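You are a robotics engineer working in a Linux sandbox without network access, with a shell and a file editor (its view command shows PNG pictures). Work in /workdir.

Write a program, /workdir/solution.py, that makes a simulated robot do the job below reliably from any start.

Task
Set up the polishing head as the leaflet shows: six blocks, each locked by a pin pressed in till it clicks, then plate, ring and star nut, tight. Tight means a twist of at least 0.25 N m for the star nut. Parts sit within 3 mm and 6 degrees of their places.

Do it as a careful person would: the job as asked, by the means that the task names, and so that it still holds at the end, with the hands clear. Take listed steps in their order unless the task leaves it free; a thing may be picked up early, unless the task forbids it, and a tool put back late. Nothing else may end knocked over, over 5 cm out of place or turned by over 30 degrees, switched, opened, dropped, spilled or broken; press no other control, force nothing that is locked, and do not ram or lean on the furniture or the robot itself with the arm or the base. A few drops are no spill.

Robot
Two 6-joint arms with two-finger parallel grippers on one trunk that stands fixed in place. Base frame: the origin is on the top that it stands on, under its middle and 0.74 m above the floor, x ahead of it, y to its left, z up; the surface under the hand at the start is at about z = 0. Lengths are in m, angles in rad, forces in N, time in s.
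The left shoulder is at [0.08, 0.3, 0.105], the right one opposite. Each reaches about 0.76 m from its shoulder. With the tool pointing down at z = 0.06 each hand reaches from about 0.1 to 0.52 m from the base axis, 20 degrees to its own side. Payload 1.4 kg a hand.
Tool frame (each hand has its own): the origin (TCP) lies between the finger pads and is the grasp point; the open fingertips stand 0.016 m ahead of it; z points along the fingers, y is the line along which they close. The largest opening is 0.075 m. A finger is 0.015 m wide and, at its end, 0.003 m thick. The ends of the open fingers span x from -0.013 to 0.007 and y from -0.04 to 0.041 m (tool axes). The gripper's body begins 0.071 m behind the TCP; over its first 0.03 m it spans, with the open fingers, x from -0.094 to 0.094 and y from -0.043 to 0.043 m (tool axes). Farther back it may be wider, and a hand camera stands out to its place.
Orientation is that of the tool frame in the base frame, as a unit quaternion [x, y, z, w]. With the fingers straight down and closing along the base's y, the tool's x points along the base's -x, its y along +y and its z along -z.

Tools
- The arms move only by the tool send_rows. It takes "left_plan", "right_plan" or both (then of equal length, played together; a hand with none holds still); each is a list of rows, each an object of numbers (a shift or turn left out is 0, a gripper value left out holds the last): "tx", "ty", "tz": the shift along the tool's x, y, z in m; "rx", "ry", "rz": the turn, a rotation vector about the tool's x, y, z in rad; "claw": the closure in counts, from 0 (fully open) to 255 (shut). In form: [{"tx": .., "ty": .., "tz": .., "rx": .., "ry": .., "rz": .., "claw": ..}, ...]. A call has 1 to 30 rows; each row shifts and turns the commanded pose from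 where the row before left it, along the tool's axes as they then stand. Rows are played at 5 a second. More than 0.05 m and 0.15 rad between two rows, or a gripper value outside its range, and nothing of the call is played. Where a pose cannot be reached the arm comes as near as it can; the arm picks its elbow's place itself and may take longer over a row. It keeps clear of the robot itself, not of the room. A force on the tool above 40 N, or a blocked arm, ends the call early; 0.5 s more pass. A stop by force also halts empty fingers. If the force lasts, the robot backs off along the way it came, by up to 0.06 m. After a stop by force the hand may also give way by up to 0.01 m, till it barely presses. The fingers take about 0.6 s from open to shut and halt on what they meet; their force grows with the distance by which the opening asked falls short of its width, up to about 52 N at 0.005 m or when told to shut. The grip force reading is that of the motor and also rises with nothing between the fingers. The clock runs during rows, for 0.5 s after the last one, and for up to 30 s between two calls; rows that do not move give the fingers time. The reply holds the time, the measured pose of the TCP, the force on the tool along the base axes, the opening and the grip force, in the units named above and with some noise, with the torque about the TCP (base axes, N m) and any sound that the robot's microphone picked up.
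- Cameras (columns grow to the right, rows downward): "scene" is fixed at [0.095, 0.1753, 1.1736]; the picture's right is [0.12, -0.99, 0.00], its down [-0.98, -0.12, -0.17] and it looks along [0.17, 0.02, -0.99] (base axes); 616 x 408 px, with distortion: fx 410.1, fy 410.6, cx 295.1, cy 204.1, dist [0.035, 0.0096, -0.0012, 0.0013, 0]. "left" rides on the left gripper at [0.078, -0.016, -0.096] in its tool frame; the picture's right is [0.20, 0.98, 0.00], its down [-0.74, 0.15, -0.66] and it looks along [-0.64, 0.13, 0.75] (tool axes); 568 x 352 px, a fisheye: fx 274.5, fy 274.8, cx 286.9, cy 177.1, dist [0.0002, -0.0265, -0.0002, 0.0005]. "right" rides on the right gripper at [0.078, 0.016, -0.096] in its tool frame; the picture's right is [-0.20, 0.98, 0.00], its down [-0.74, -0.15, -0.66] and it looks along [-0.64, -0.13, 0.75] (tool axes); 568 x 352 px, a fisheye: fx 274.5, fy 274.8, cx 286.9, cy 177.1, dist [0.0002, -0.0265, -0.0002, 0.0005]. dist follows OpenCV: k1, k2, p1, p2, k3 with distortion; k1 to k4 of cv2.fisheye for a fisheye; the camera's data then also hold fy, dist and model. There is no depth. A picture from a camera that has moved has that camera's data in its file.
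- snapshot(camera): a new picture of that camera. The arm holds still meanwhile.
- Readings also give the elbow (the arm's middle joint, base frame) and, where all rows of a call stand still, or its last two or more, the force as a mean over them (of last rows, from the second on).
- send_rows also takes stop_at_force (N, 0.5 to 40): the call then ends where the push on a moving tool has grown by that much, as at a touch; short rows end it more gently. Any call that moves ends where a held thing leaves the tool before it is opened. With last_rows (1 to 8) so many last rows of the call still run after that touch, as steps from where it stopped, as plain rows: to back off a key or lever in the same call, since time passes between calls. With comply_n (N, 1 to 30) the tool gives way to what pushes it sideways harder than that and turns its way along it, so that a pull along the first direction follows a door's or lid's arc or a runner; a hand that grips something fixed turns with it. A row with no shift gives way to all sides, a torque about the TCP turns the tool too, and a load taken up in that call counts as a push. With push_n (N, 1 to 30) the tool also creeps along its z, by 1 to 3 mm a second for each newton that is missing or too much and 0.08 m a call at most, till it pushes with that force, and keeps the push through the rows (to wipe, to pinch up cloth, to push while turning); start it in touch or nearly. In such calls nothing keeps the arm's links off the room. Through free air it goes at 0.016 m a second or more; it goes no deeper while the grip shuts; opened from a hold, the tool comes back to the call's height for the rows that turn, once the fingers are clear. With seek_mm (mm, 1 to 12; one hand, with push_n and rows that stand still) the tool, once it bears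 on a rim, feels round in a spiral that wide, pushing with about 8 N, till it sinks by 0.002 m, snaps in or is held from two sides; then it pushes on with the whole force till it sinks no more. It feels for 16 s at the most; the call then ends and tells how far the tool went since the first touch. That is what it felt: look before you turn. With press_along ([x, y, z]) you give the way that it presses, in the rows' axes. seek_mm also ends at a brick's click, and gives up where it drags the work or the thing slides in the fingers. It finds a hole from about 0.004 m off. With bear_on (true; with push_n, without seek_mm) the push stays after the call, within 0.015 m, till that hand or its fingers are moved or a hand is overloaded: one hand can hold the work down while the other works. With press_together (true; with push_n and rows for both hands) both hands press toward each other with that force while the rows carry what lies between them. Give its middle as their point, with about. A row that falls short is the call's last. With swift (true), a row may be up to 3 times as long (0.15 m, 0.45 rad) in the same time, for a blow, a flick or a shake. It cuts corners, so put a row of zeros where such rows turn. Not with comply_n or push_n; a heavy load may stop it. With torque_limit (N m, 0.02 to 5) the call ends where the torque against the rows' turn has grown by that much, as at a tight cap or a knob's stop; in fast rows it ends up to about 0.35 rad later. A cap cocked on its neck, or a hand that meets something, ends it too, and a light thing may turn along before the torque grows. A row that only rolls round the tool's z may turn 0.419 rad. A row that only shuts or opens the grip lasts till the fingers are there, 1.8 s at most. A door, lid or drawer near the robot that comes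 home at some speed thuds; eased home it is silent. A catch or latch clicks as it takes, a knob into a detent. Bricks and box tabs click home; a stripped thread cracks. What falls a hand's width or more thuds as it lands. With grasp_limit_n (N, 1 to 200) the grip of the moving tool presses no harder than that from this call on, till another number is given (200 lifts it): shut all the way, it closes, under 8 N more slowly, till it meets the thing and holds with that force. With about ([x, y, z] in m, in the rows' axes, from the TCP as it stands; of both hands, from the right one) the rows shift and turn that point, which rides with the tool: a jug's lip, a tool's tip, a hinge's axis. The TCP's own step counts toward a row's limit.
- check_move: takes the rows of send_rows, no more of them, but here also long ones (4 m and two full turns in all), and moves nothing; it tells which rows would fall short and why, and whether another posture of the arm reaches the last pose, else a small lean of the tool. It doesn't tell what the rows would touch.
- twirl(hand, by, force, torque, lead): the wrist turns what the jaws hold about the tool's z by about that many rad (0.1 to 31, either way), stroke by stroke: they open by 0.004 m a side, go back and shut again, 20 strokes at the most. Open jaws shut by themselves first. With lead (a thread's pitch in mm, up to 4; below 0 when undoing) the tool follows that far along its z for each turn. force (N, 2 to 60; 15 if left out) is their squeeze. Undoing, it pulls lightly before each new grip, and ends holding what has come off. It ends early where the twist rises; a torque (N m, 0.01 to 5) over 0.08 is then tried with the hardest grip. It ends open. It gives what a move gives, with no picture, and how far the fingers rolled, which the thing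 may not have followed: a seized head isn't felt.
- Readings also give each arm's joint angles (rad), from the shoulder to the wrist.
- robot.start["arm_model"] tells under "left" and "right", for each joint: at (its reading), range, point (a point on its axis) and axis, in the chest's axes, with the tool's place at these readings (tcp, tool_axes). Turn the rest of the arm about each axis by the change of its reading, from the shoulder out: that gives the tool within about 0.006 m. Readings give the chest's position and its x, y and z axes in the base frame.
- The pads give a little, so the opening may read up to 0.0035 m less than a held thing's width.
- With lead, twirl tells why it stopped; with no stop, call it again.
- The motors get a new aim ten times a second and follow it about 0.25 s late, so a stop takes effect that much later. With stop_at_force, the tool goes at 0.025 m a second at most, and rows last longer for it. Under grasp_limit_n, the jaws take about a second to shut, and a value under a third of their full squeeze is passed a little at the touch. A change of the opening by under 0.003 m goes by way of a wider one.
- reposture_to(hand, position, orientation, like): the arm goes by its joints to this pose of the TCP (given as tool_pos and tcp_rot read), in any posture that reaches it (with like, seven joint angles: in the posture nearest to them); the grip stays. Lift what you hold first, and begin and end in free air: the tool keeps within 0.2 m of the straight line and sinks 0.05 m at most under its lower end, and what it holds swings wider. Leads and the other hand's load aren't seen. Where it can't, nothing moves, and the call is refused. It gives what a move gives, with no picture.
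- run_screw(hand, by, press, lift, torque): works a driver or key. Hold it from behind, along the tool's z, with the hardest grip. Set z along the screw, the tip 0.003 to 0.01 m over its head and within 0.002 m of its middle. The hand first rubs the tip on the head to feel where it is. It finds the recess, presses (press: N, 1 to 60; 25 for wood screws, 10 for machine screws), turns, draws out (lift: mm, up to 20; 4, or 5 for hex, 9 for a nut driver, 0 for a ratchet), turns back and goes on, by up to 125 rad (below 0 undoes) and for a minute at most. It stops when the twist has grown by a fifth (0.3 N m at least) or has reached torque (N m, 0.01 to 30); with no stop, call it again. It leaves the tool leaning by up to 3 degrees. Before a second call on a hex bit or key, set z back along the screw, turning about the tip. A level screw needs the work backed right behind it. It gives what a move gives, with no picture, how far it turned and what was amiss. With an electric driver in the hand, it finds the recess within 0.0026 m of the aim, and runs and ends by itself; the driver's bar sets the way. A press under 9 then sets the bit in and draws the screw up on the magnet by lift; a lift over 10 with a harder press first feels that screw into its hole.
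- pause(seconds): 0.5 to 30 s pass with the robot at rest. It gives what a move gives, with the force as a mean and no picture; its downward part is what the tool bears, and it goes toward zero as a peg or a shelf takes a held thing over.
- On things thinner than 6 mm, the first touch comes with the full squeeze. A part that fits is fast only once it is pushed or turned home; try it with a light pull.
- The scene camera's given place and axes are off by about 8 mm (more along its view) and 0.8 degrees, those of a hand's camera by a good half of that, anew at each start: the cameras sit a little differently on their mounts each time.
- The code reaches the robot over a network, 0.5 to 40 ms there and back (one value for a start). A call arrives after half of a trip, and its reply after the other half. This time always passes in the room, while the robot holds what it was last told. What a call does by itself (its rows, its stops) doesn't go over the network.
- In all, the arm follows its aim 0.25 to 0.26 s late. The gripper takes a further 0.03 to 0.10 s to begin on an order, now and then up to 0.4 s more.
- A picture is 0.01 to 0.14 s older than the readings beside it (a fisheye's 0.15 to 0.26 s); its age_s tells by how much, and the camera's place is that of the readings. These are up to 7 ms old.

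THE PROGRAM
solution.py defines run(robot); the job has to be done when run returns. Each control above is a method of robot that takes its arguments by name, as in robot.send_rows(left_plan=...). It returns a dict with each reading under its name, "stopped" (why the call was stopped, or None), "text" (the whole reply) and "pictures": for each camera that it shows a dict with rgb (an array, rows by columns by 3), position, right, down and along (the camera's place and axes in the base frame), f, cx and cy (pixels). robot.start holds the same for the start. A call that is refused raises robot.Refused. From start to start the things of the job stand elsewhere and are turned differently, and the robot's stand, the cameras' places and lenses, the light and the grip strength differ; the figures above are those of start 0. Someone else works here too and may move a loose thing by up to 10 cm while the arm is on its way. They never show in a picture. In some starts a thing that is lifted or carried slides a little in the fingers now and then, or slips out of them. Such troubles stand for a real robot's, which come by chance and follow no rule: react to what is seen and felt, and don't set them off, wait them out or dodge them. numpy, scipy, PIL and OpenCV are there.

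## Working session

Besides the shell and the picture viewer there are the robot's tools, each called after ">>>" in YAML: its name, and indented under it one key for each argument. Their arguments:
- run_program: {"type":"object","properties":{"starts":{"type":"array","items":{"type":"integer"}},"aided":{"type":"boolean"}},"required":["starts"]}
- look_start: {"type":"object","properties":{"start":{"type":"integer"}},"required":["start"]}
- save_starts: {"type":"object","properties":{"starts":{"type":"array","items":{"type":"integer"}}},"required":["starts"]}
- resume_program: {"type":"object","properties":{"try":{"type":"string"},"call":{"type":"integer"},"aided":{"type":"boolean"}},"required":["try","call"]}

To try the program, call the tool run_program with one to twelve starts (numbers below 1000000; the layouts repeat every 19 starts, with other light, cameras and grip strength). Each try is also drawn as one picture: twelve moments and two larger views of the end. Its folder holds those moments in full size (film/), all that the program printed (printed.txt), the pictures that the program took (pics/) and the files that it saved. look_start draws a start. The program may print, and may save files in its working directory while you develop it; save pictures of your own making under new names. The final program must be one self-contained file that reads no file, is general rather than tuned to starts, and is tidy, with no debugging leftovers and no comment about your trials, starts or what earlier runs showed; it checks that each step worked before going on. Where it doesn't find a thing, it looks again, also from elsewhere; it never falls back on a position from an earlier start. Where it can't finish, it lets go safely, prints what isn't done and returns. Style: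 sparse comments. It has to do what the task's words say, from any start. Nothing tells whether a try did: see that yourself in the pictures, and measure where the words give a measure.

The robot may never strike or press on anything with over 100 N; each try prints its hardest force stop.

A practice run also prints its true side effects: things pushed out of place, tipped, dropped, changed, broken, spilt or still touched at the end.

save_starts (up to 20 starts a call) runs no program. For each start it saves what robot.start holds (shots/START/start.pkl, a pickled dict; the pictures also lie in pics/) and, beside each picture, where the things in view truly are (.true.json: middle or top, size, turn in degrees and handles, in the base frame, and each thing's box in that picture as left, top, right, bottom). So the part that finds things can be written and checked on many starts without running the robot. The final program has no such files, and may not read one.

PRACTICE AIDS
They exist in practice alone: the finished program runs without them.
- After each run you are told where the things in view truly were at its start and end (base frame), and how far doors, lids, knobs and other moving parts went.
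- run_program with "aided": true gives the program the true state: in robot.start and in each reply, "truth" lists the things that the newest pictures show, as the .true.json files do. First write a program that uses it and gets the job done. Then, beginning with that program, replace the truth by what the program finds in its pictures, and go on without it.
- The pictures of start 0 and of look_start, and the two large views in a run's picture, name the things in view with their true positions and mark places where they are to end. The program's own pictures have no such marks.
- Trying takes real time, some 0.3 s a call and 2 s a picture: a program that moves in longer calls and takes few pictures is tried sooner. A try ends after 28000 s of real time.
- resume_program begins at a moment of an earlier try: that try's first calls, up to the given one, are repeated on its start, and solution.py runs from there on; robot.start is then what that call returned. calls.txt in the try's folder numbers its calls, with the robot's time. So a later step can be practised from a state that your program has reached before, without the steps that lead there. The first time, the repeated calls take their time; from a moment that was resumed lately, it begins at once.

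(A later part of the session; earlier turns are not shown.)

```bash
cd /workdir && ls && ls src dev runs && wc -l src/*.py && cat build.py && cat src/a_geometry.py src/b_vision.py
```

```text
build.py
dev
pics
runs
shots
solution.py
src
start0
v
dev:
ba2.py
ba3.py
ba4.py
ba5.py
ba6.py
base0.py
cams5.pkl
e1.py
e2.py
e3.py
e4.py
harness.py
headba.py
headfit.pkl
kin0.py
lay.pkl
lib.py
lib0.py
mont.py
o1.txt
o2.txt
plansim.py
shapes.py
t.py
vis0.py
x1.py
x2.py
x3.py
x4.py

runs:
002_start18
003_start18
004_start10
005_start10
006_start10
007_start10
008_start0
009_start0
010_start0
011_start0
012_start0

src:
a_geometry.py
b_vision.py
c_shapes.py
d_estimate.py
e_arm.py
f_scene.py
g_plan.py
  165 src/a_geometry.py
  201 src/b_vision.py
   87 src/c_shapes.py
   76 src/d_estimate.py
  154 src/e_arm.py
  113 src/f_scene.py
  239 src/g_plan.py
 1035 total
import sys, glob
src = ''.join(open(f).read().rstrip('\n') + '\n\n\n' for f in sorted(glob.glob('/workdir/src/[a-z]_*.py')))
src = ''.join(l for l in src.splitlines(True) if '#DEV' not in l).rstrip('\n') + '\n'
if len(sys.argv) > 1:
    resume = None
    if len(sys.argv) > 2: resume = (glob.glob(f'/workdir/runs/{sys.argv[2]}*')[0] + f'/state_{sys.argv[3]}.pkl', int(sys.argv[3]))
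    src += f'\nRESUME = {resume!r}\n' + open('/workdir/dev/harness.py').read() + open(f'/workdir/dev/{sys.argv[1]}.py').read()
compile(src, 's', 'exec'); open('/workdir/solution.py', 'w').write(src); print(len(src.splitlines()), 'lines')
"""Sets up the polishing head: six blocks, six lock pins, clamp plate, water ring and star nut."""
import functools
import itertools
import time
from types import SimpleNamespace

import cv2
import numpy as np
from scipy.optimize import least_squares, linear_sum_assignment
from scipy.spatial import ConvexHull
from scipy.spatial.transform import Rotation

MM = 0.001
DEG = np.pi / 180
UP = np.array([0.0, 0.0, 1.0])
DOWN = np.diag([-1.0, 1.0, -1.0])


# ---------------------------------------------------------------- poses

def rx(a):
    c, s = np.cos(a), np.sin(a)
    return np.array([[1, 0, 0], [0, c, -s], [0, s, c]])


def ry(a):
    c, s = np.cos(a), np.sin(a)
    return np.array([[c, 0, s], [0, 1, 0], [-s, 0, c]])


def rz(a):
    c, s = np.cos(a), np.sin(a)
    return np.array([[c, -s, 0], [s, c, 0], [0, 0, 1]])


def rot(v):
    return cv2.Rodrigues(np.array(v, float))[0]


def rotvec(R):
    s = np.array([R[2, 1] - R[1, 2], R[0, 2] - R[2, 0], R[1, 0] - R[0, 1]]) / 2
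    sine, cosine = np.linalg.norm(s), (np.trace(R) - 1) / 2
    if cosine < -0.9:
        return Rotation.from_matrix(R).as_rotvec()
    return s * (np.arctan2(sine, cosine) / sine if sine > 1e-12 else 1.0)


def frame(R, p):
    T = np.eye(4)
    T[:3, :3], T[:3, 3] = R, p
    return T


def shift(x=0.0, y=0.0, z=0.0):
    return frame(np.eye(3), [x, y, z])


def upright(p, yaw=0.0):
    return frame(rz(yaw), p)


def inv(T):
    return frame(T[:3, :3].T, -T[:3, :3].T @ T[:3, 3])


def apply(T, X):
    return np.asarray(X) @ T[:3, :3].T + T[:3, 3]


def twist(x):
    return frame(rot(x[3:]), x[:3])


def untwist(T):
    return np.r_[T[:3, 3], rotvec(T[:3, :3])]


def adjoint(T):
    R, A = T[:3, :3], np.zeros((6, 6))
    A[:3, :3], A[3:, 3:], A[:3, 3:] = R, R, np.cross(T[:3, 3], R.T).T
    return A


def between(A, B, share):
    return frame(A[:3, :3] @ rot(share * rotvec(A[:3, :3].T @ B[:3, :3])), A[:3, 3] + share * (B[:3, 3] - A[:3, 3]))


def unit(v):
    return v / (np.linalg.norm(v, axis=-1, keepdims=True) + 1e-12)


def wrap(a, period=2 * np.pi):
    return (a + period / 2) % period - period / 2


def yaw_of(T):
    return np.arctan2(T[1, 0] - T[0, 1], T[0, 0] + T[1, 1])


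def lean_of(T):
    return np.arccos(np.clip(T[2, 2], -1, 1))


def apart(A, B):
    return np.linalg.norm(A[:2, 3] - B[:2, 3])


def tool(p, yaw, tilt=0.0, roll=0.0):
    """Tool pose with the fingers down, the camera looking along yaw and the fingers swung ahead by tilt."""
    return frame(rz(yaw) @ rx(roll) @ ry(-tilt) @ DOWN, p)


# ---------------------------------------------------------------- arm kinematics

SIDE = {'left': 1.0, 'right': -1.0}
UPPER_ARM, FOREARM, WRIST_DROP, ELBOW_BEND = 0.264, 0.2522, 0.074, 0.2403
WRIST_TO_TCP = np.array([0.044, 0.0, 0.1662])
LOW = np.array([-2.58, -1.53, 0.035, -1.535, -1.535, -2.059])
HIGH = np.array([2.58, 2.05, 3.05, 1.535, 1.535, 2.059])


def arm_base(hand):
    return np.array([0.06, 0.3 * SIDE[hand], 0.105])


def chain(q, hand):
    """Shoulder, elbow, forearm end, wrist centre and the tool pose."""
    A = rz(q[0])
    shoulder = arm_base(hand) + 0.02 * A[:, 0]
    elbow = shoulder + UPPER_ARM * A @ ry(q[1])[:, 2]
    end = elbow + FOREARM * A @ ry(q[1] + q[2] - ELBOW_BEND)[:, 2]
    A = A @ ry(q[1] + q[2] + q[3] - np.pi)
    wrist = end - WRIST_DROP * A[:, 2]
    R = A @ rx(q[4]) @ rz(q[5]) @ DOWN
    return shoulder, elbow, end, wrist, frame(R, wrist + R @ WRIST_TO_TCP)


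def fk(q, hand):
    return chain(q, hand)[4]


def joint_twists(q, hand):
    """How the tool moves in its own frame for each joint's turn."""
    back = inv(fk(q, hand))
    return np.array([untwist(back @ fk(q + step, hand)) for step in 1e-5 * np.eye(6)]).T / 1e-5


def ik(T, hand):
    R = T[:3, :3]
    w = T[:3, 3] - R @ WRIST_TO_TCP - arm_base(hand)
    pan = np.arctan2(w[1], w[0])
    M = rz(-pan) @ R @ DOWN
    pitch = np.arctan2(M[0, 2], M[2, 2])
    x = np.hypot(w[0], w[1]) - 0.02 + WRIST_DROP * np.sin(pitch)
    z = w[2] + WRIST_DROP * np.cos(pitch)
    c = (x * x + z * z - UPPER_ARM ** 2 - FOREARM ** 2) / (2 * UPPER_ARM * FOREARM)
    if abs(c) > 1:
        return None
    bend = np.arccos(c)
    lift = np.arctan2(x, z) - np.arctan2(FOREARM * np.sin(bend), UPPER_ARM + FOREARM * c)
    elbow = bend + ELBOW_BEND
    return np.array([pan, lift, elbow, pitch + np.pi - lift - elbow,
                     -np.arcsin(np.clip(M[1, 2], -1, 1)), np.arctan2(M[1, 0], M[1, 1])])


# ---------------------------------------------------------------- pictures

# Weights on red, green and blue that are high inside a surface of that finish and low around it.
FINISH = {
    'blue': (-1.0, 0.0, 1.0), 'steel': (1.0, 0.0, -1.0), 'red': (1.0, -0.8, -0.2), 'yellow': (0.5, 0.4, -0.9),
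    'black': (-0.33, -0.34, -0.33), 'any': (0.0, 0.0, 0.0),
}


class View:
    """One picture with its lens; points are given in the camera's frame."""

    def __init__(self, picture):
        self.rgb = np.asarray(picture['rgb'], np.float32)[..., :3]
        self.h, self.w = self.rgb.shape[:2]
        U, _, V = np.linalg.svd(np.c_[picture['right'], picture['down'], picture['along']])
        self.given = frame(U @ V, picture['position'])
        self.f = np.array([picture['f'], picture.get('fy', picture['f'])], float)
        self.c = np.array([picture['cx'], picture['cy']], float)
        self.k = np.r_[np.asarray(picture.get('dist', ()), float), np.zeros(5)]
        self.fisheye = picture.get('model') == 'fisheye'

    def project(self, X):
        k = self.k
        if self.fisheye:
            r = np.hypot(X[:, 0], X[:, 1]) + 1e-12
            t = np.arctan2(r, X[:, 2])
            u = t * t
            return X[:, :2] * (t * (1 + u * (k[0] + u * (k[1] + u * (k[2] + u * k[3])))) / r)[:, None] * self.f + self.c
        x, y = (X[:, :2] / np.maximum(X[:, 2:], 0.02)).T
        u = x * x + y * y
        g = 1 + u * (k[0] + u * (k[1] + u * k[4]))
        return np.c_[x * g + 2 * k[2] * x * y + k[3] * (u + 2 * x * x),
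                     y * g + 2 * k[3] * x * y + k[2] * (u + 2 * y * y)] * self.f + self.c

    def rays(self, uv):
        uv = np.asarray(uv, float).reshape(-1, 2)
        m, k = (uv - self.c) / self.f, self.k
        if self.fisheye:
            d = np.linalg.norm(m, axis=1) + 1e-12
            t = d
            for _ in range(8):
                u = t * t
                t = d / (1 + u * (k[0] + u * (k[1] + u * (k[2] + u * k[3]))))
            return np.c_[m * (np.sin(t) / d)[:, None], np.cos(t)]
        X = np.c_[m, np.ones(len(m))]
        for _ in range(6):
            X[:, :2] += (uv - self.project(X)) / self.f
        return unit(X)

    def shows(self, X, border=4):
        uv = self.project(X)
        inside = (uv > border).all(1) & (uv < [self.w - 1 - border, self.h - 1 - border]).all(1)
        return inside & (unit(X)[:, 2] > 0.5)

    def colours(self, uv):
        flat = uv.reshape(-1, uv.shape[-2], 2).astype(np.float32)
        out = cv2.remap(self.rgb, flat[..., 0], flat[..., 1], cv2.INTER_CUBIC, borderMode=cv2.BORDER_REPLICATE)
        return out.reshape(uv.shape[:-1] + (3,))

    def find_edges(self, uv, normal, weights, reach):
        """Offset along each normal to where the weighted colour falls most steeply, and that fall."""
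        s = np.arange(-reach - 1.5, reach + 1.51, 0.5)
        along = np.c_[-normal[:, 1], normal[:, 0]][:, None]
        at = uv[:, None] + s[None, :, None] * normal[:, None]
        profile = sum(self.colours(at + k * along) for k in (-1, 0, 1)) / 3
        change, s = profile[:, :-3] - profile[:, 3:], (s[:-3] + s[3:]) / 2
        fall = np.where(weights.any(1)[:, None], np.einsum('ijk,ik->ij', change, weights), np.linalg.norm(change, axis=2))
        a, b, c = fall[:, :-2], fall[:, 1:-1], fall[:, 2:]
        merit = b * ((b >= a) & (b > c)) * np.exp(-0.5 * (s[1:-1] / (reach + 0.5)) ** 2)
        k, i = np.arange(len(uv)), merit.argmax(1)
        a, b, c = a[k, i], b[k, i], c[k, i]
        return s[i + 1] + np.clip(0.25 * (a - c) / np.minimum(a - 2 * b + c, -1e-6), -0.25, 0.25), b * (merit[k, i] > 0)


class Piece:
    """A convex solid. Its outline is matched where it lies at or above the height `above`."""

    def __init__(self, points, finish=None, above=-1.0, hole=False):
        self.points, self.finish, self.above, self.hole = np.asarray(points, float), finish, above, hole
        self.planes = np.unique(ConvexHull(self.points).equations.round(7), axis=0)
        self.centre = (self.points.min(0) + self.points.max(0)) / 2
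        self.radius = np.linalg.norm(self.points - self.centre, axis=1).max()

    def outline(self, eye, spacing):
        """Points on the outline seen from the eye, with their tangents and outward directions."""
        n = self.planes[np.argmax(self.planes[:, :3] @ eye + self.planes[:, 3]), :3]
        d = self.points - eye
        a = unit(np.cross(n, [0.36, 0.48, 0.8]))
        flat = d / np.maximum(-d @ n, 1e-4)[:, None] @ np.c_[a, np.cross(n, a)]
        i = cv2.convexHull(((flat - flat.mean(0)) * 1000).astype(np.float32), returnPoints=False)[:, 0]
        j = np.roll(i, -1)
        arc = np.linalg.norm(unit(d[j]) - unit(d[i]), axis=1) + 1e-9
        ends = np.cumsum(arc)
        s = np.arange(spacing / 2, ends[-1], spacing)
        k = np.searchsorted(ends, s)
        left = (ends[k] - s) / arc[k]
        out = unit(np.cross(d[i], d[j]))
        out *= -np.sign(out @ (self.points.mean(0) - eye))[:, None]
        corners = ends[(out * np.roll(out, -1, 0)).sum(1) < 0.75]
        smooth = (abs(wrap(s[:, None] - corners, ends[-1])) > 0.006).all(1)
        X = self.points[i[k]] * left[:, None] + self.points[j[k]] * (1 - left[:, None])
        keep = smooth & (X[:, 2] >= self.above - 1e-6)
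        self.last = (i[k][keep], j[k][keep], left[keep])  #DEV
        return X[keep], unit(self.points[j[k]] - self.points[i[k]])[keep], out[k][keep]

    def entry(self, eye, directions):
        """Distance from the eye at which each ray enters the solid, infinite for a miss."""
        to = self.centre - eye
        along = directions @ to
        near = np.flatnonzero((to @ to - along ** 2 < self.radius ** 2) & (along > -self.radius))
        t = np.full(len(directions), np.inf)
        if len(near):
            slope = directions[near] @ self.planes[:, :3].T
            hit = -(self.planes[:, :3] @ eye + self.planes[:, 3]) / np.where(abs(slope) < 1e-9, 1e-9, slope)
            enter = np.where(slope < 0, hit, 0).max(1)
            t[near] = np.where(enter < np.where(slope >= 0, hit, np.inf).min(1), enter, np.inf)
        return t

    def gap(self, X):
        """Lower bound of the distance from points to the solid, negative inside."""
        return (X @ self.planes[:, :3].T + self.planes[:, 3]).max(1)


def placed(pieces, T):
    return [(piece, T) for piece in pieces]


def edge_samples(view, T, pieces, scene, spacing=3.0, clearance=2.5):
    """Outline points of the pieces at pose T that are in view and hidden by nothing in the scene."""
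    eye = inv(T)[:3, 3]
    shown = [piece for piece in pieces if piece.finish and not (piece.hole and eye[2] < piece.centre[2] + 0.02)]
    parts = [piece.outline(eye, spacing / view.f[0]) for piece in shown]
    X, tangent, out = (np.vstack(column) for column in zip(*parts))
    owner = np.concatenate([np.full(len(part[0]), k) for k, part in enumerate(parts)])
    Y = apply(T, X)
    ok = view.shows(Y)
    index = np.flatnonzero(ok)
    X, Y, tangent, out, owner = X[ok], Y[ok], tangent[ok] @ T[:3, :3].T, out[ok] @ T[:3, :3].T, owner[ok]
    n, depth = len(X), np.linalg.norm(Y, axis=1)
    rays = np.vstack([unit(unit(Y) + k * clearance / view.f[0] * out) for k in (-1, 1)])
    finish = np.array([piece.finish for piece in shown])[owner]
    hole = np.array([piece.hole for piece in shown])[owner]
    ok = np.ones(n, bool)
    for piece, P in placed(pieces, T) + scene:
        if piece.hole:
            continue
        t = piece.entry(inv(P)[:3, 3], rays @ P[:3, :3])
        other = owner != (shown.index(piece) if P is T and piece in shown else -1)
        front = np.minimum(t[:n], t[n:]) < depth * (1 - 0.02 * hole) - 2.5 * MM
        ok &= ~(other & (front | ((finish == piece.finish) & np.isfinite(t[n:]) & ~hole)))
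    Y, tangent, out = Y[ok], tangent[ok], out[ok]
    uv = view.project(Y)
    step = unit(view.project(Y + 1e-4 * tangent) - uv)
    normal = np.c_[-step[:, 1], step[:, 0]]
    normal *= np.sign((normal * (view.project(Y + 1e-4 * out) - uv)).sum(1))[:, None]
    return SimpleNamespace(X=X[ok], uv=uv, normal=normal, tangent=tangent, out=out, finish=finish[ok], hole=hole[ok],
                           index=index[ok], shown=shown)


def match_edges(view, samples, reach, least=7.0):
    """Model points that found an edge, and the planes through the camera on which these edges lie."""
    if len(samples.X) == 0:
        return np.zeros(0, bool), np.zeros((0, 3))
    weights = np.array([FINISH[name] for name in samples.finish])
    offset, fall = view.find_edges(samples.uv, samples.normal, weights, reach)
    planes = unit(np.cross(view.rays(samples.uv + offset[:, None] * samples.normal), samples.tangent))
    planes *= np.sign((planes * samples.out).sum(1))[:, None]
    return fall > least, planes


def fit_pose(view, pieces, T0, spread, scene=(), reaches=(6, 3, 2), start=None):
    """Pose in the camera's frame that lays the outlines on the picture's edges.

    spread: what the guess T0 may be off by, as six deviations or a covariance in the thing's own frame."""
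    spread = np.asarray(spread, float)
    W = np.diag(spread ** -2.0) if spread.ndim == 1 else np.linalg.inv(spread)
    T = T0 if start is None else start
    fit = SimpleNamespace(T=T, share=0.0, count=0, seen=0, info=np.zeros((6, 6)), strain=0.0)
    for reach in reaches:
        samples = edge_samples(view, T, pieces, list(scene), 3.0 if reach < 8 else 5.0)
        found, planes = match_edges(view, samples, reach)
        if found.sum() < 8:
            return fit
        X, planes, scale = samples.X[found], planes[found], max(0.45, reach / 3.5)
        for step in range(5):
            Y = apply(T, X)
            gain = view.f[0] / np.linalg.norm(Y, axis=1)
            r = (planes * Y).sum(1) * gain
            local = planes @ T[:3, :3]
            J = np.c_[local, np.cross(X, local)] * gain[:, None]
            soft = scale * (2 if step < 2 else 1)
            w = 0.25 / scale ** 2 / (1 + (r / soft) ** 2) ** 1.5
            info = J.T @ (J * w[:, None])
            T = T @ twist(-np.linalg.solve(info + W, J.T @ (w * r) + W @ untwist(inv(T0) @ T)))
    good = abs(r) < 0.9
    off = untwist(inv(T0) @ T)
    return SimpleNamespace(T=T, share=good.sum() / len(found), count=int(good.sum()), seen=len(found), info=info,
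                           strain=float(np.sqrt(off @ W @ off)), samples=samples, found=found, planes=planes, r=r)
```

```bash
cd /workdir && cat src/c_shapes.py src/d_estimate.py src/e_arm.py
```

```text
# ---------------------------------------------------------------- shapes (given in mm)

DISC_TOP, DISC_RADIUS, SLOT_RADIUS, SOCKET_RADIUS = 31.5 * MM, 143 * MM, 82 * MM, 129.74 * MM
SOCKET_TOP, STUD_TOP, PEG_LENGTH = 11.26 * MM, 47.3 * MM, 9.07 * MM


def turned(profile, sides=32, at=(0, 0)):
    a = np.arange(sides) * 2 * np.pi / sides
    return np.vstack([np.c_[at[0] + r * np.cos(a), at[1] + r * np.sin(a), np.full(sides, z)] for r, z in profile]) * MM


def wedge(x0, w0, x1, w1, z0, z1):
    return np.array([[x, s * w, z] for x, w in ((x0, w0), (x1, w1)) for s in (-1, 1) for z in (z0, z1)]) * MM


def bore(radius, z, at=(0, 0)):
    return Piece(turned([(radius, z - 0.01), (radius, z)], 24, at), 'black', hole=True)


def head_pieces():
    pieces = [Piece(turned([(143, -10), (143, 0)], 120), 'blue', 0),
              Piece(turned([(43.33, 0), (43.33, 7.41)], 60), 'steel', 7.41 * MM),
              Piece(turned([(5.9, 0), (5.9, 47.3)], 12))]
    for k in range(6):
        A = upright([0, 0, 0], k * np.pi / 3)
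        at = 129.74 * A[:2, 0]
        pieces += [Piece(turned([(9.02, 0), (9.02, 11.26)], 32, at), 'steel', SOCKET_TOP), bore(4.0, 11.26, at)]
        for side in (-1, 1):
            rail = [[x, side * y + w, z] for x, y in ((52.17, 21.18), (117.88, 27.23)) for w in (-1.78, 1.78) for z in (0, 8.76)]
            pieces.append(Piece(apply(A, np.array(rail) * MM), 'steel', 8.76 * MM))
    return pieces


def nut_pieces():
    lobes = [Piece(turned([(4.6, 0), (4.6, 15.3), (3.9, 16)], 20, 16.5 * rz(k * np.pi / 3)[:2, 0]), 'black') for k in range(6)]
    return [Piece(turned([(16.1, 0), (16.1, 16)], 48), 'black')] + lobes


SHAPES = {
    'head': head_pieces(),
    'block': [Piece(wedge(-38, 17.78, 38, 24.67, 0, 10.24), 'black'), Piece(wedge(-27.7, 18.1, 27.7, 21.1, 10.24, 57.25), 'red')],
    'pin': [Piece(turned([(3.5, 0), (3.5, 9.07)], 12)), Piece(turned([(13.5, 9.07), (13.5, 11.67), (8.93, 14)]), 'yellow'),
            Piece(turned([(8.93, 14), (8.9, 30.7), (8.06, 32.66), (6.1, 33.5)]), 'yellow')],
    'plate': [Piece(turned([(51, 0), (51, 3.5)], 64), 'any'), Piece(turned([(15.8, 3.5), (15.8, 16)])), bore(6.45, 16)],
    'ring': [Piece(turned([(20, 0), (20, 10.8)], 48), 'yellow'), bore(6.5, 10.8)],
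    'nut': nut_pieces(),
}

# One finger, level by level from its tip: z, back edge, inner face and outer face. Its front edge is straight.
FINGER = [(13.4, -3.5, -0.65, 1.95), (6.5, -12.1, -0.25, 3.3), (-3.8, -22.2, 0.35, 4.3), (-41, -55.4, 2.5, 19.75), (-71, -94, 2.5, 32)]


def finger_levels(width, side):
    return np.array([[[x, side * (width / MM / 2 + y), z] for x, y in
                      ((6.3 + z / 64, inner), (6.3 + z / 64, outer), (back, 0.4 * inner + 0.6 * outer), (back, inner))]
                     for z, back, inner, outer in FINGER]) * MM


@functools.cache
def finger_pieces(width):
    pieces = [Piece(wedge(-94, 60, 8, 60, -101, -60))]
    for side in (-1, 1):
        levels = finger_levels(width, side)
        pieces += [Piece(np.vstack(levels[k:k + 2]), 'black', -39 * MM) for k in range(len(levels) - 1)]
    return pieces


def box_points(low, high, spacing):
    axes = [np.linspace(a, b, int((b - a) / spacing) + 2) for a, b in zip(low, high)]
    X = np.array(list(itertools.product(*axes)))
    return X[((X == low) | (X == high)).any(1)] * MM


@functools.cache
def hand_points(hand, width):
    """Points all over the fingers, the gripper's body, its camera and the wrist, in the tool's frame."""
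    points = [box_points((-94, -45, -101), (8, 45, -65), 18), box_points((-80, -36, -260), (-8, 36, -101), 40),
              box_points((60, -17, -130), (96, 17, -78), 16) - [0, 16 * MM * SIDE[hand], 0]]
    for side in (-1, 1):
        levels = finger_levels(width, side)
        levels[0, :, 2] = 15 * MM
        for low, high in zip(levels, levels[1:]):
            for share in np.linspace(0, 1, int((low[0, 2] - high[0, 2]) / (5 * MM)) + 1, endpoint=False):
                ring = low + share * (high - low)
                points.append(np.linspace(ring[1], ring[2], int((ring[1, 0] - ring[2, 0]) / (10 * MM)) + 2))
                points.append(ring[[0, 3]])
    return np.vstack(points)
# ---------------------------------------------------------------- what is known, and how well

def spread(sideways, height, lean, yaw):
    """Six deviations of a pose from mm and degrees."""
    return np.array([sideways * MM, sideways * MM, height * MM, lean * DEG, lean * DEG, yaw * DEG])


class Estimate:
    """One Kalman filter over the errors of the arms, the cameras and the things."""

    def __init__(self):
        self.P, self.nodes = np.zeros((0, 0)), []

    def add(self, node, deviations):
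        node.estimate, node.span = self, slice(len(self.P), len(self.P) + len(deviations))
        self.P = np.pad(self.P, (0, len(deviations)))
        self.nodes.append(node)
        self.loosen(node.span, deviations)

    def loosen(self, span, deviations, keep=1.0):
        """Keeps that share of these errors and adds new ones."""
        self.P[span] *= keep
        self.P[:, span] *= keep
        self.P[span, span] += np.diag(np.square(deviations))

    def update(self, H, info, pull, certain=True):
        PH = self.P @ H.T
        gain = PH @ np.linalg.inv(np.eye(len(H)) + info @ H @ PH)
        step = gain @ pull
        if certain:
            self.P -= gain @ info @ PH.T
            self.P = (self.P + self.P.T) / 2
        for node in self.nodes:
            node.nudge(step[node.span])


class Body:
    """Something whose pose is estimated, lying on the table or riding on a parent."""

    def __init__(self, estimate, T, deviations, parent=None, kind=None):
        self.T, self.parent, self.kind = T, parent, kind
        estimate.add(self, deviations)

    @property
    def pose(self):
        return self.T if self.parent is None else self.parent.pose @ self.T

    @property
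    def pieces(self):
        return finger_pieces(round(self.parent.width, 4)) if self.kind == 'fingers' else SHAPES[self.kind]

    def carried(self):
        if self.parent is None:
            return np.zeros((6, len(self.estimate.P)))
        return adjoint(inv(self.T)) @ self.parent.jacobian()

    def jacobian(self):
        J = self.carried()
        J[:, self.span] += np.eye(6)
        return J

    def nudge(self, step):
        self.T = self.T @ twist(step)

    def loosen(self, deviations):
        self.estimate.loosen(self.span, deviations)

    def put(self, T, deviations, parent=None):
        self.T, self.parent = T, parent
        self.estimate.loosen(self.span, deviations, keep=0.0)

    def attach(self, parent):
        pose, J, A = self.pose, self.jacobian(), np.eye(len(self.estimate.P))
        self.T, self.parent = pose if parent is None else inv(parent.pose) @ pose, parent
        A[self.span] = J - self.carried()
        self.estimate.P = A @ self.estimate.P @ A.T
# ---------------------------------------------------------------- the arms

OPEN = 0.075
FRICTION = np.array([0.35, 1.2, 1.0, 0.75, 0.55, 0.6]) * DEG
BACKLASH = np.array([0.15, 0.0, 0.0, 0.0, 0.12, 0.07]) * DEG
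STIFFNESS = np.array([80.0, 80.0, 80.0, 10.0, 10.0, 10.0])
GEAR_GIVE = 0.06
LOCAL_ERROR, LOCAL_RANGE = 0.25 * DEG, 40 * DEG


class Trouble(Exception):
    """A step could not be done as planned."""


class Arm:
    """Moves in the joints' own readings. The true joints differ by offsets, sag and a local error, all estimated."""

    def __init__(self, robot, estimate, hand):
        self.robot, self.hand = robot, hand
        self.errors = np.r_[np.zeros(6), np.zeros(4), np.zeros(6)]
        estimate.add(self, np.r_[np.full(6, 2.2 * DEG), np.full(4, 0.03), np.full(6, LOCAL_ERROR)])
        self.q = None
        self.read(robot.start)
        self.command, self.bearing, self.held, self.sounds = self.q, np.zeros(6), None, []
        reading = frame(Rotation.from_quat(robot.start[hand + '_tcp_rot']).as_matrix(), robot.start[hand + '_tool_pos'])
        mount = inv(reading) @ View(robot.start['pictures'][hand]).given
        self.camera = Body(estimate, mount, spread(4, 4, 0.4, 0.4), self)
        self.fingers = Body(estimate, np.eye(4), np.zeros(6), self, 'fingers')

    def read(self, reply):
        a, s = reply[self.hand + '_joint angles'], SIDE[self.hand]
        q = np.array([-s * a[0], a[1], a[3], a[4], s * (a[5] - np.pi / 2), s * a[6]])
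        if self.q is not None:
            keep = np.exp(-np.linalg.norm(q - self.q) / LOCAL_RANGE)
            self.errors[10:] *= keep
            self.estimate.loosen(slice(self.span.stop - 6, self.span.stop), np.full(6, LOCAL_ERROR * np.sqrt(1 - keep ** 2)), keep)
        self.q, self.reply = q, reply
        self.width = reply[self.hand + '_grip_width']
        self.force = np.array(reply.get(self.hand + '_mean force', reply[self.hand + '_ft_force']))

    def error_terms(self, q):
        forearm, pitch = q[1] + q[2] - ELBOW_BEND, q[1] + q[2] + q[3] - np.pi
        sag = np.zeros((6, 4))
        sag[1:5] = np.diag([(np.sin(q[1]) + np.sin(forearm) - 1) / 2, np.sin(forearm) - 1, np.sin(pitch), np.sin(q[4])])
        return np.c_[np.eye(6), sag, np.eye(6)]

    def true_joints(self, q, lag=0.0):
        return q + self.error_terms(q) @ self.errors - GEAR_GIVE * lag - BACKLASH * np.tanh(lag / (0.2 * DEG))

    @property
    def pose(self):
        return fk(self.true_joints(self.q, self.command - self.q), self.hand)

    def jacobian(self):
        J = np.zeros((6, len(self.estimate.P)))
        J[:, self.span] = joint_twists(self.true_joints(self.q), self.hand) @ self.error_terms(self.q)
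        return J

    def nudge(self, step):
        self.errors += step

    def joints_for(self, T):
        """The joint readings at which the tool truly has this pose, or None."""
        q = ik(T, self.hand)
        return None if q is None else q - self.error_terms(q) @ self.errors

    def call(self, name, **arguments):
        reply = getattr(self.robot, name)(**arguments)
        self.read(reply)
        return reply

    def rows(self, commands):
        rows, last = [], fk(self.command, self.hand)
        for q in commands:
            T = fk(q, self.hand)
            step = untwist(inv(last) @ T)
            n = int(max(np.linalg.norm(step[:3]) / 0.048, np.linalg.norm(step[3:]) / 0.145)) + 1
            poses = [between(last, T, k / n) for k in range(n + 1)]
            rows += [dict(zip(('tx', 'ty', 'tz', 'rx', 'ry', 'rz'), untwist(inv(A) @ B).tolist())) for A, B in zip(poses, poses[1:])]
            last = T
        return rows

    def play(self, commands, **options):
        rows = self.rows(commands)
        self.command = commands[-1]
        for first in range(0, len(rows), 30):
            reply = self.call('send_rows', **{self.hand + '_plan': rows[first:first + 30]}, **options)
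            if reply['stopped'] or 'out of reach' in reply['text']:
                self.resume()
                raise Trouble(f'the {self.hand} arm was stopped')
        return reply

    def resume(self):
        """Sets the command, unknown after a stop, to where the arm is."""
        T = fk(self.q, self.hand)
        self.command, self.bearing = self.q, np.zeros(6)
        self.call('reposture_to', hand=self.hand, position=T[:3, 3].tolist(),
                  orientation=Rotation.from_matrix(T[:3, :3]).as_quat().tolist())

    def led(self, path, bearing=np.zeros(6)):
        """Commands that run ahead of a joint path by what friction holds back, and by `bearing` to exert a force."""
        last, lead, commands = self.q, self.command - self.q - self.bearing, []
        for q, extra in zip(path, np.linspace(self.bearing, bearing, len(path) + 1)[1:]):
            limit = np.where(lead * (q - last) >= 0, np.clip(abs(lead), FRICTION, 1.4 * FRICTION), FRICTION)
            lead = np.clip(lead + 10 * (q - last), -limit, limit)
            commands.append(np.clip(q + lead + extra, LOW + 0.004, HIGH - 0.004))
            last = q
        self.bearing = bearing
        return commands

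    def bear(self, force, point):
        """The lead of the command at which a point of the tool exerts this force."""
        return self.motion(point)[:3].T @ force / STIFFNESS

    def line(self, T, step=0.012, start=None):
        start = self.pose if start is None else start
        size = untwist(inv(start) @ T)
        n = int(max(np.linalg.norm(size[:3]) / step, np.linalg.norm(size[3:]) / (5 * step))) + 1
        path = [self.joints_for(between(start, T, k / n)) for k in range(1, n + 1)]
        if any(q is None for q in path):
            raise Trouble(f'the {self.hand} arm cannot reach that far')
        return path

    def glide(self, T, step=0.012, bearing=np.zeros(6)):
        commands = self.led(self.line(T, step), bearing)
        return self.play(commands + commands[-1:])

    def miss(self, T, point=np.zeros(3)):
        """What is left to go for a point of the tool, and the turn that is left, in the base frame."""
        pose = self.pose
        return np.r_[apply(T, point) - apply(pose, point), rotvec(T[:3, :3] @ pose[:3, :3].T)]

    def motion(self, point=np.zeros(3)):
        """How a point of the tool shifts and turns in the base frame for each joint's turn."""
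        R = self.pose[:3, :3]
        return np.kron(np.eye(2), R) @ adjoint(shift(*-point)) @ joint_twists(self.true_joints(self.q), self.hand)

    def settle(self, T, tolerance, point=np.zeros(3), tries=4):
        """Works off what friction left. Shoulder and elbow move by jerks, so the wrist does the fine part."""
        for _ in range(tries):
            miss = self.miss(T, point)
            if np.linalg.norm(miss / tolerance) < 1.3:
                return True
            A, b = self.motion(point) / tolerance[:, None], miss / tolerance
            for free in ([0, 3, 4, 5], [0, 1, 3, 4, 5], [0, 1, 2, 3, 4, 5]):
                step = np.zeros(6)
                step[free] = np.linalg.solve(A[:, free].T @ A[:, free] + np.eye(len(free)) / (1.5 * DEG) ** 2, A[:, free].T @ b)
                if np.linalg.norm(A @ step - b) < 0.8:
                    break
            self.play(self.led([self.q + step]) * 2)
        return np.linalg.norm(self.miss(T, point) / tolerance) < 1.3

    def claw(self, width):
        self.call('send_rows', **{self.hand + '_plan': [{'claw': round(255 * (1 - np.clip(width / OPEN, 0, 1)))}, {}]})
```

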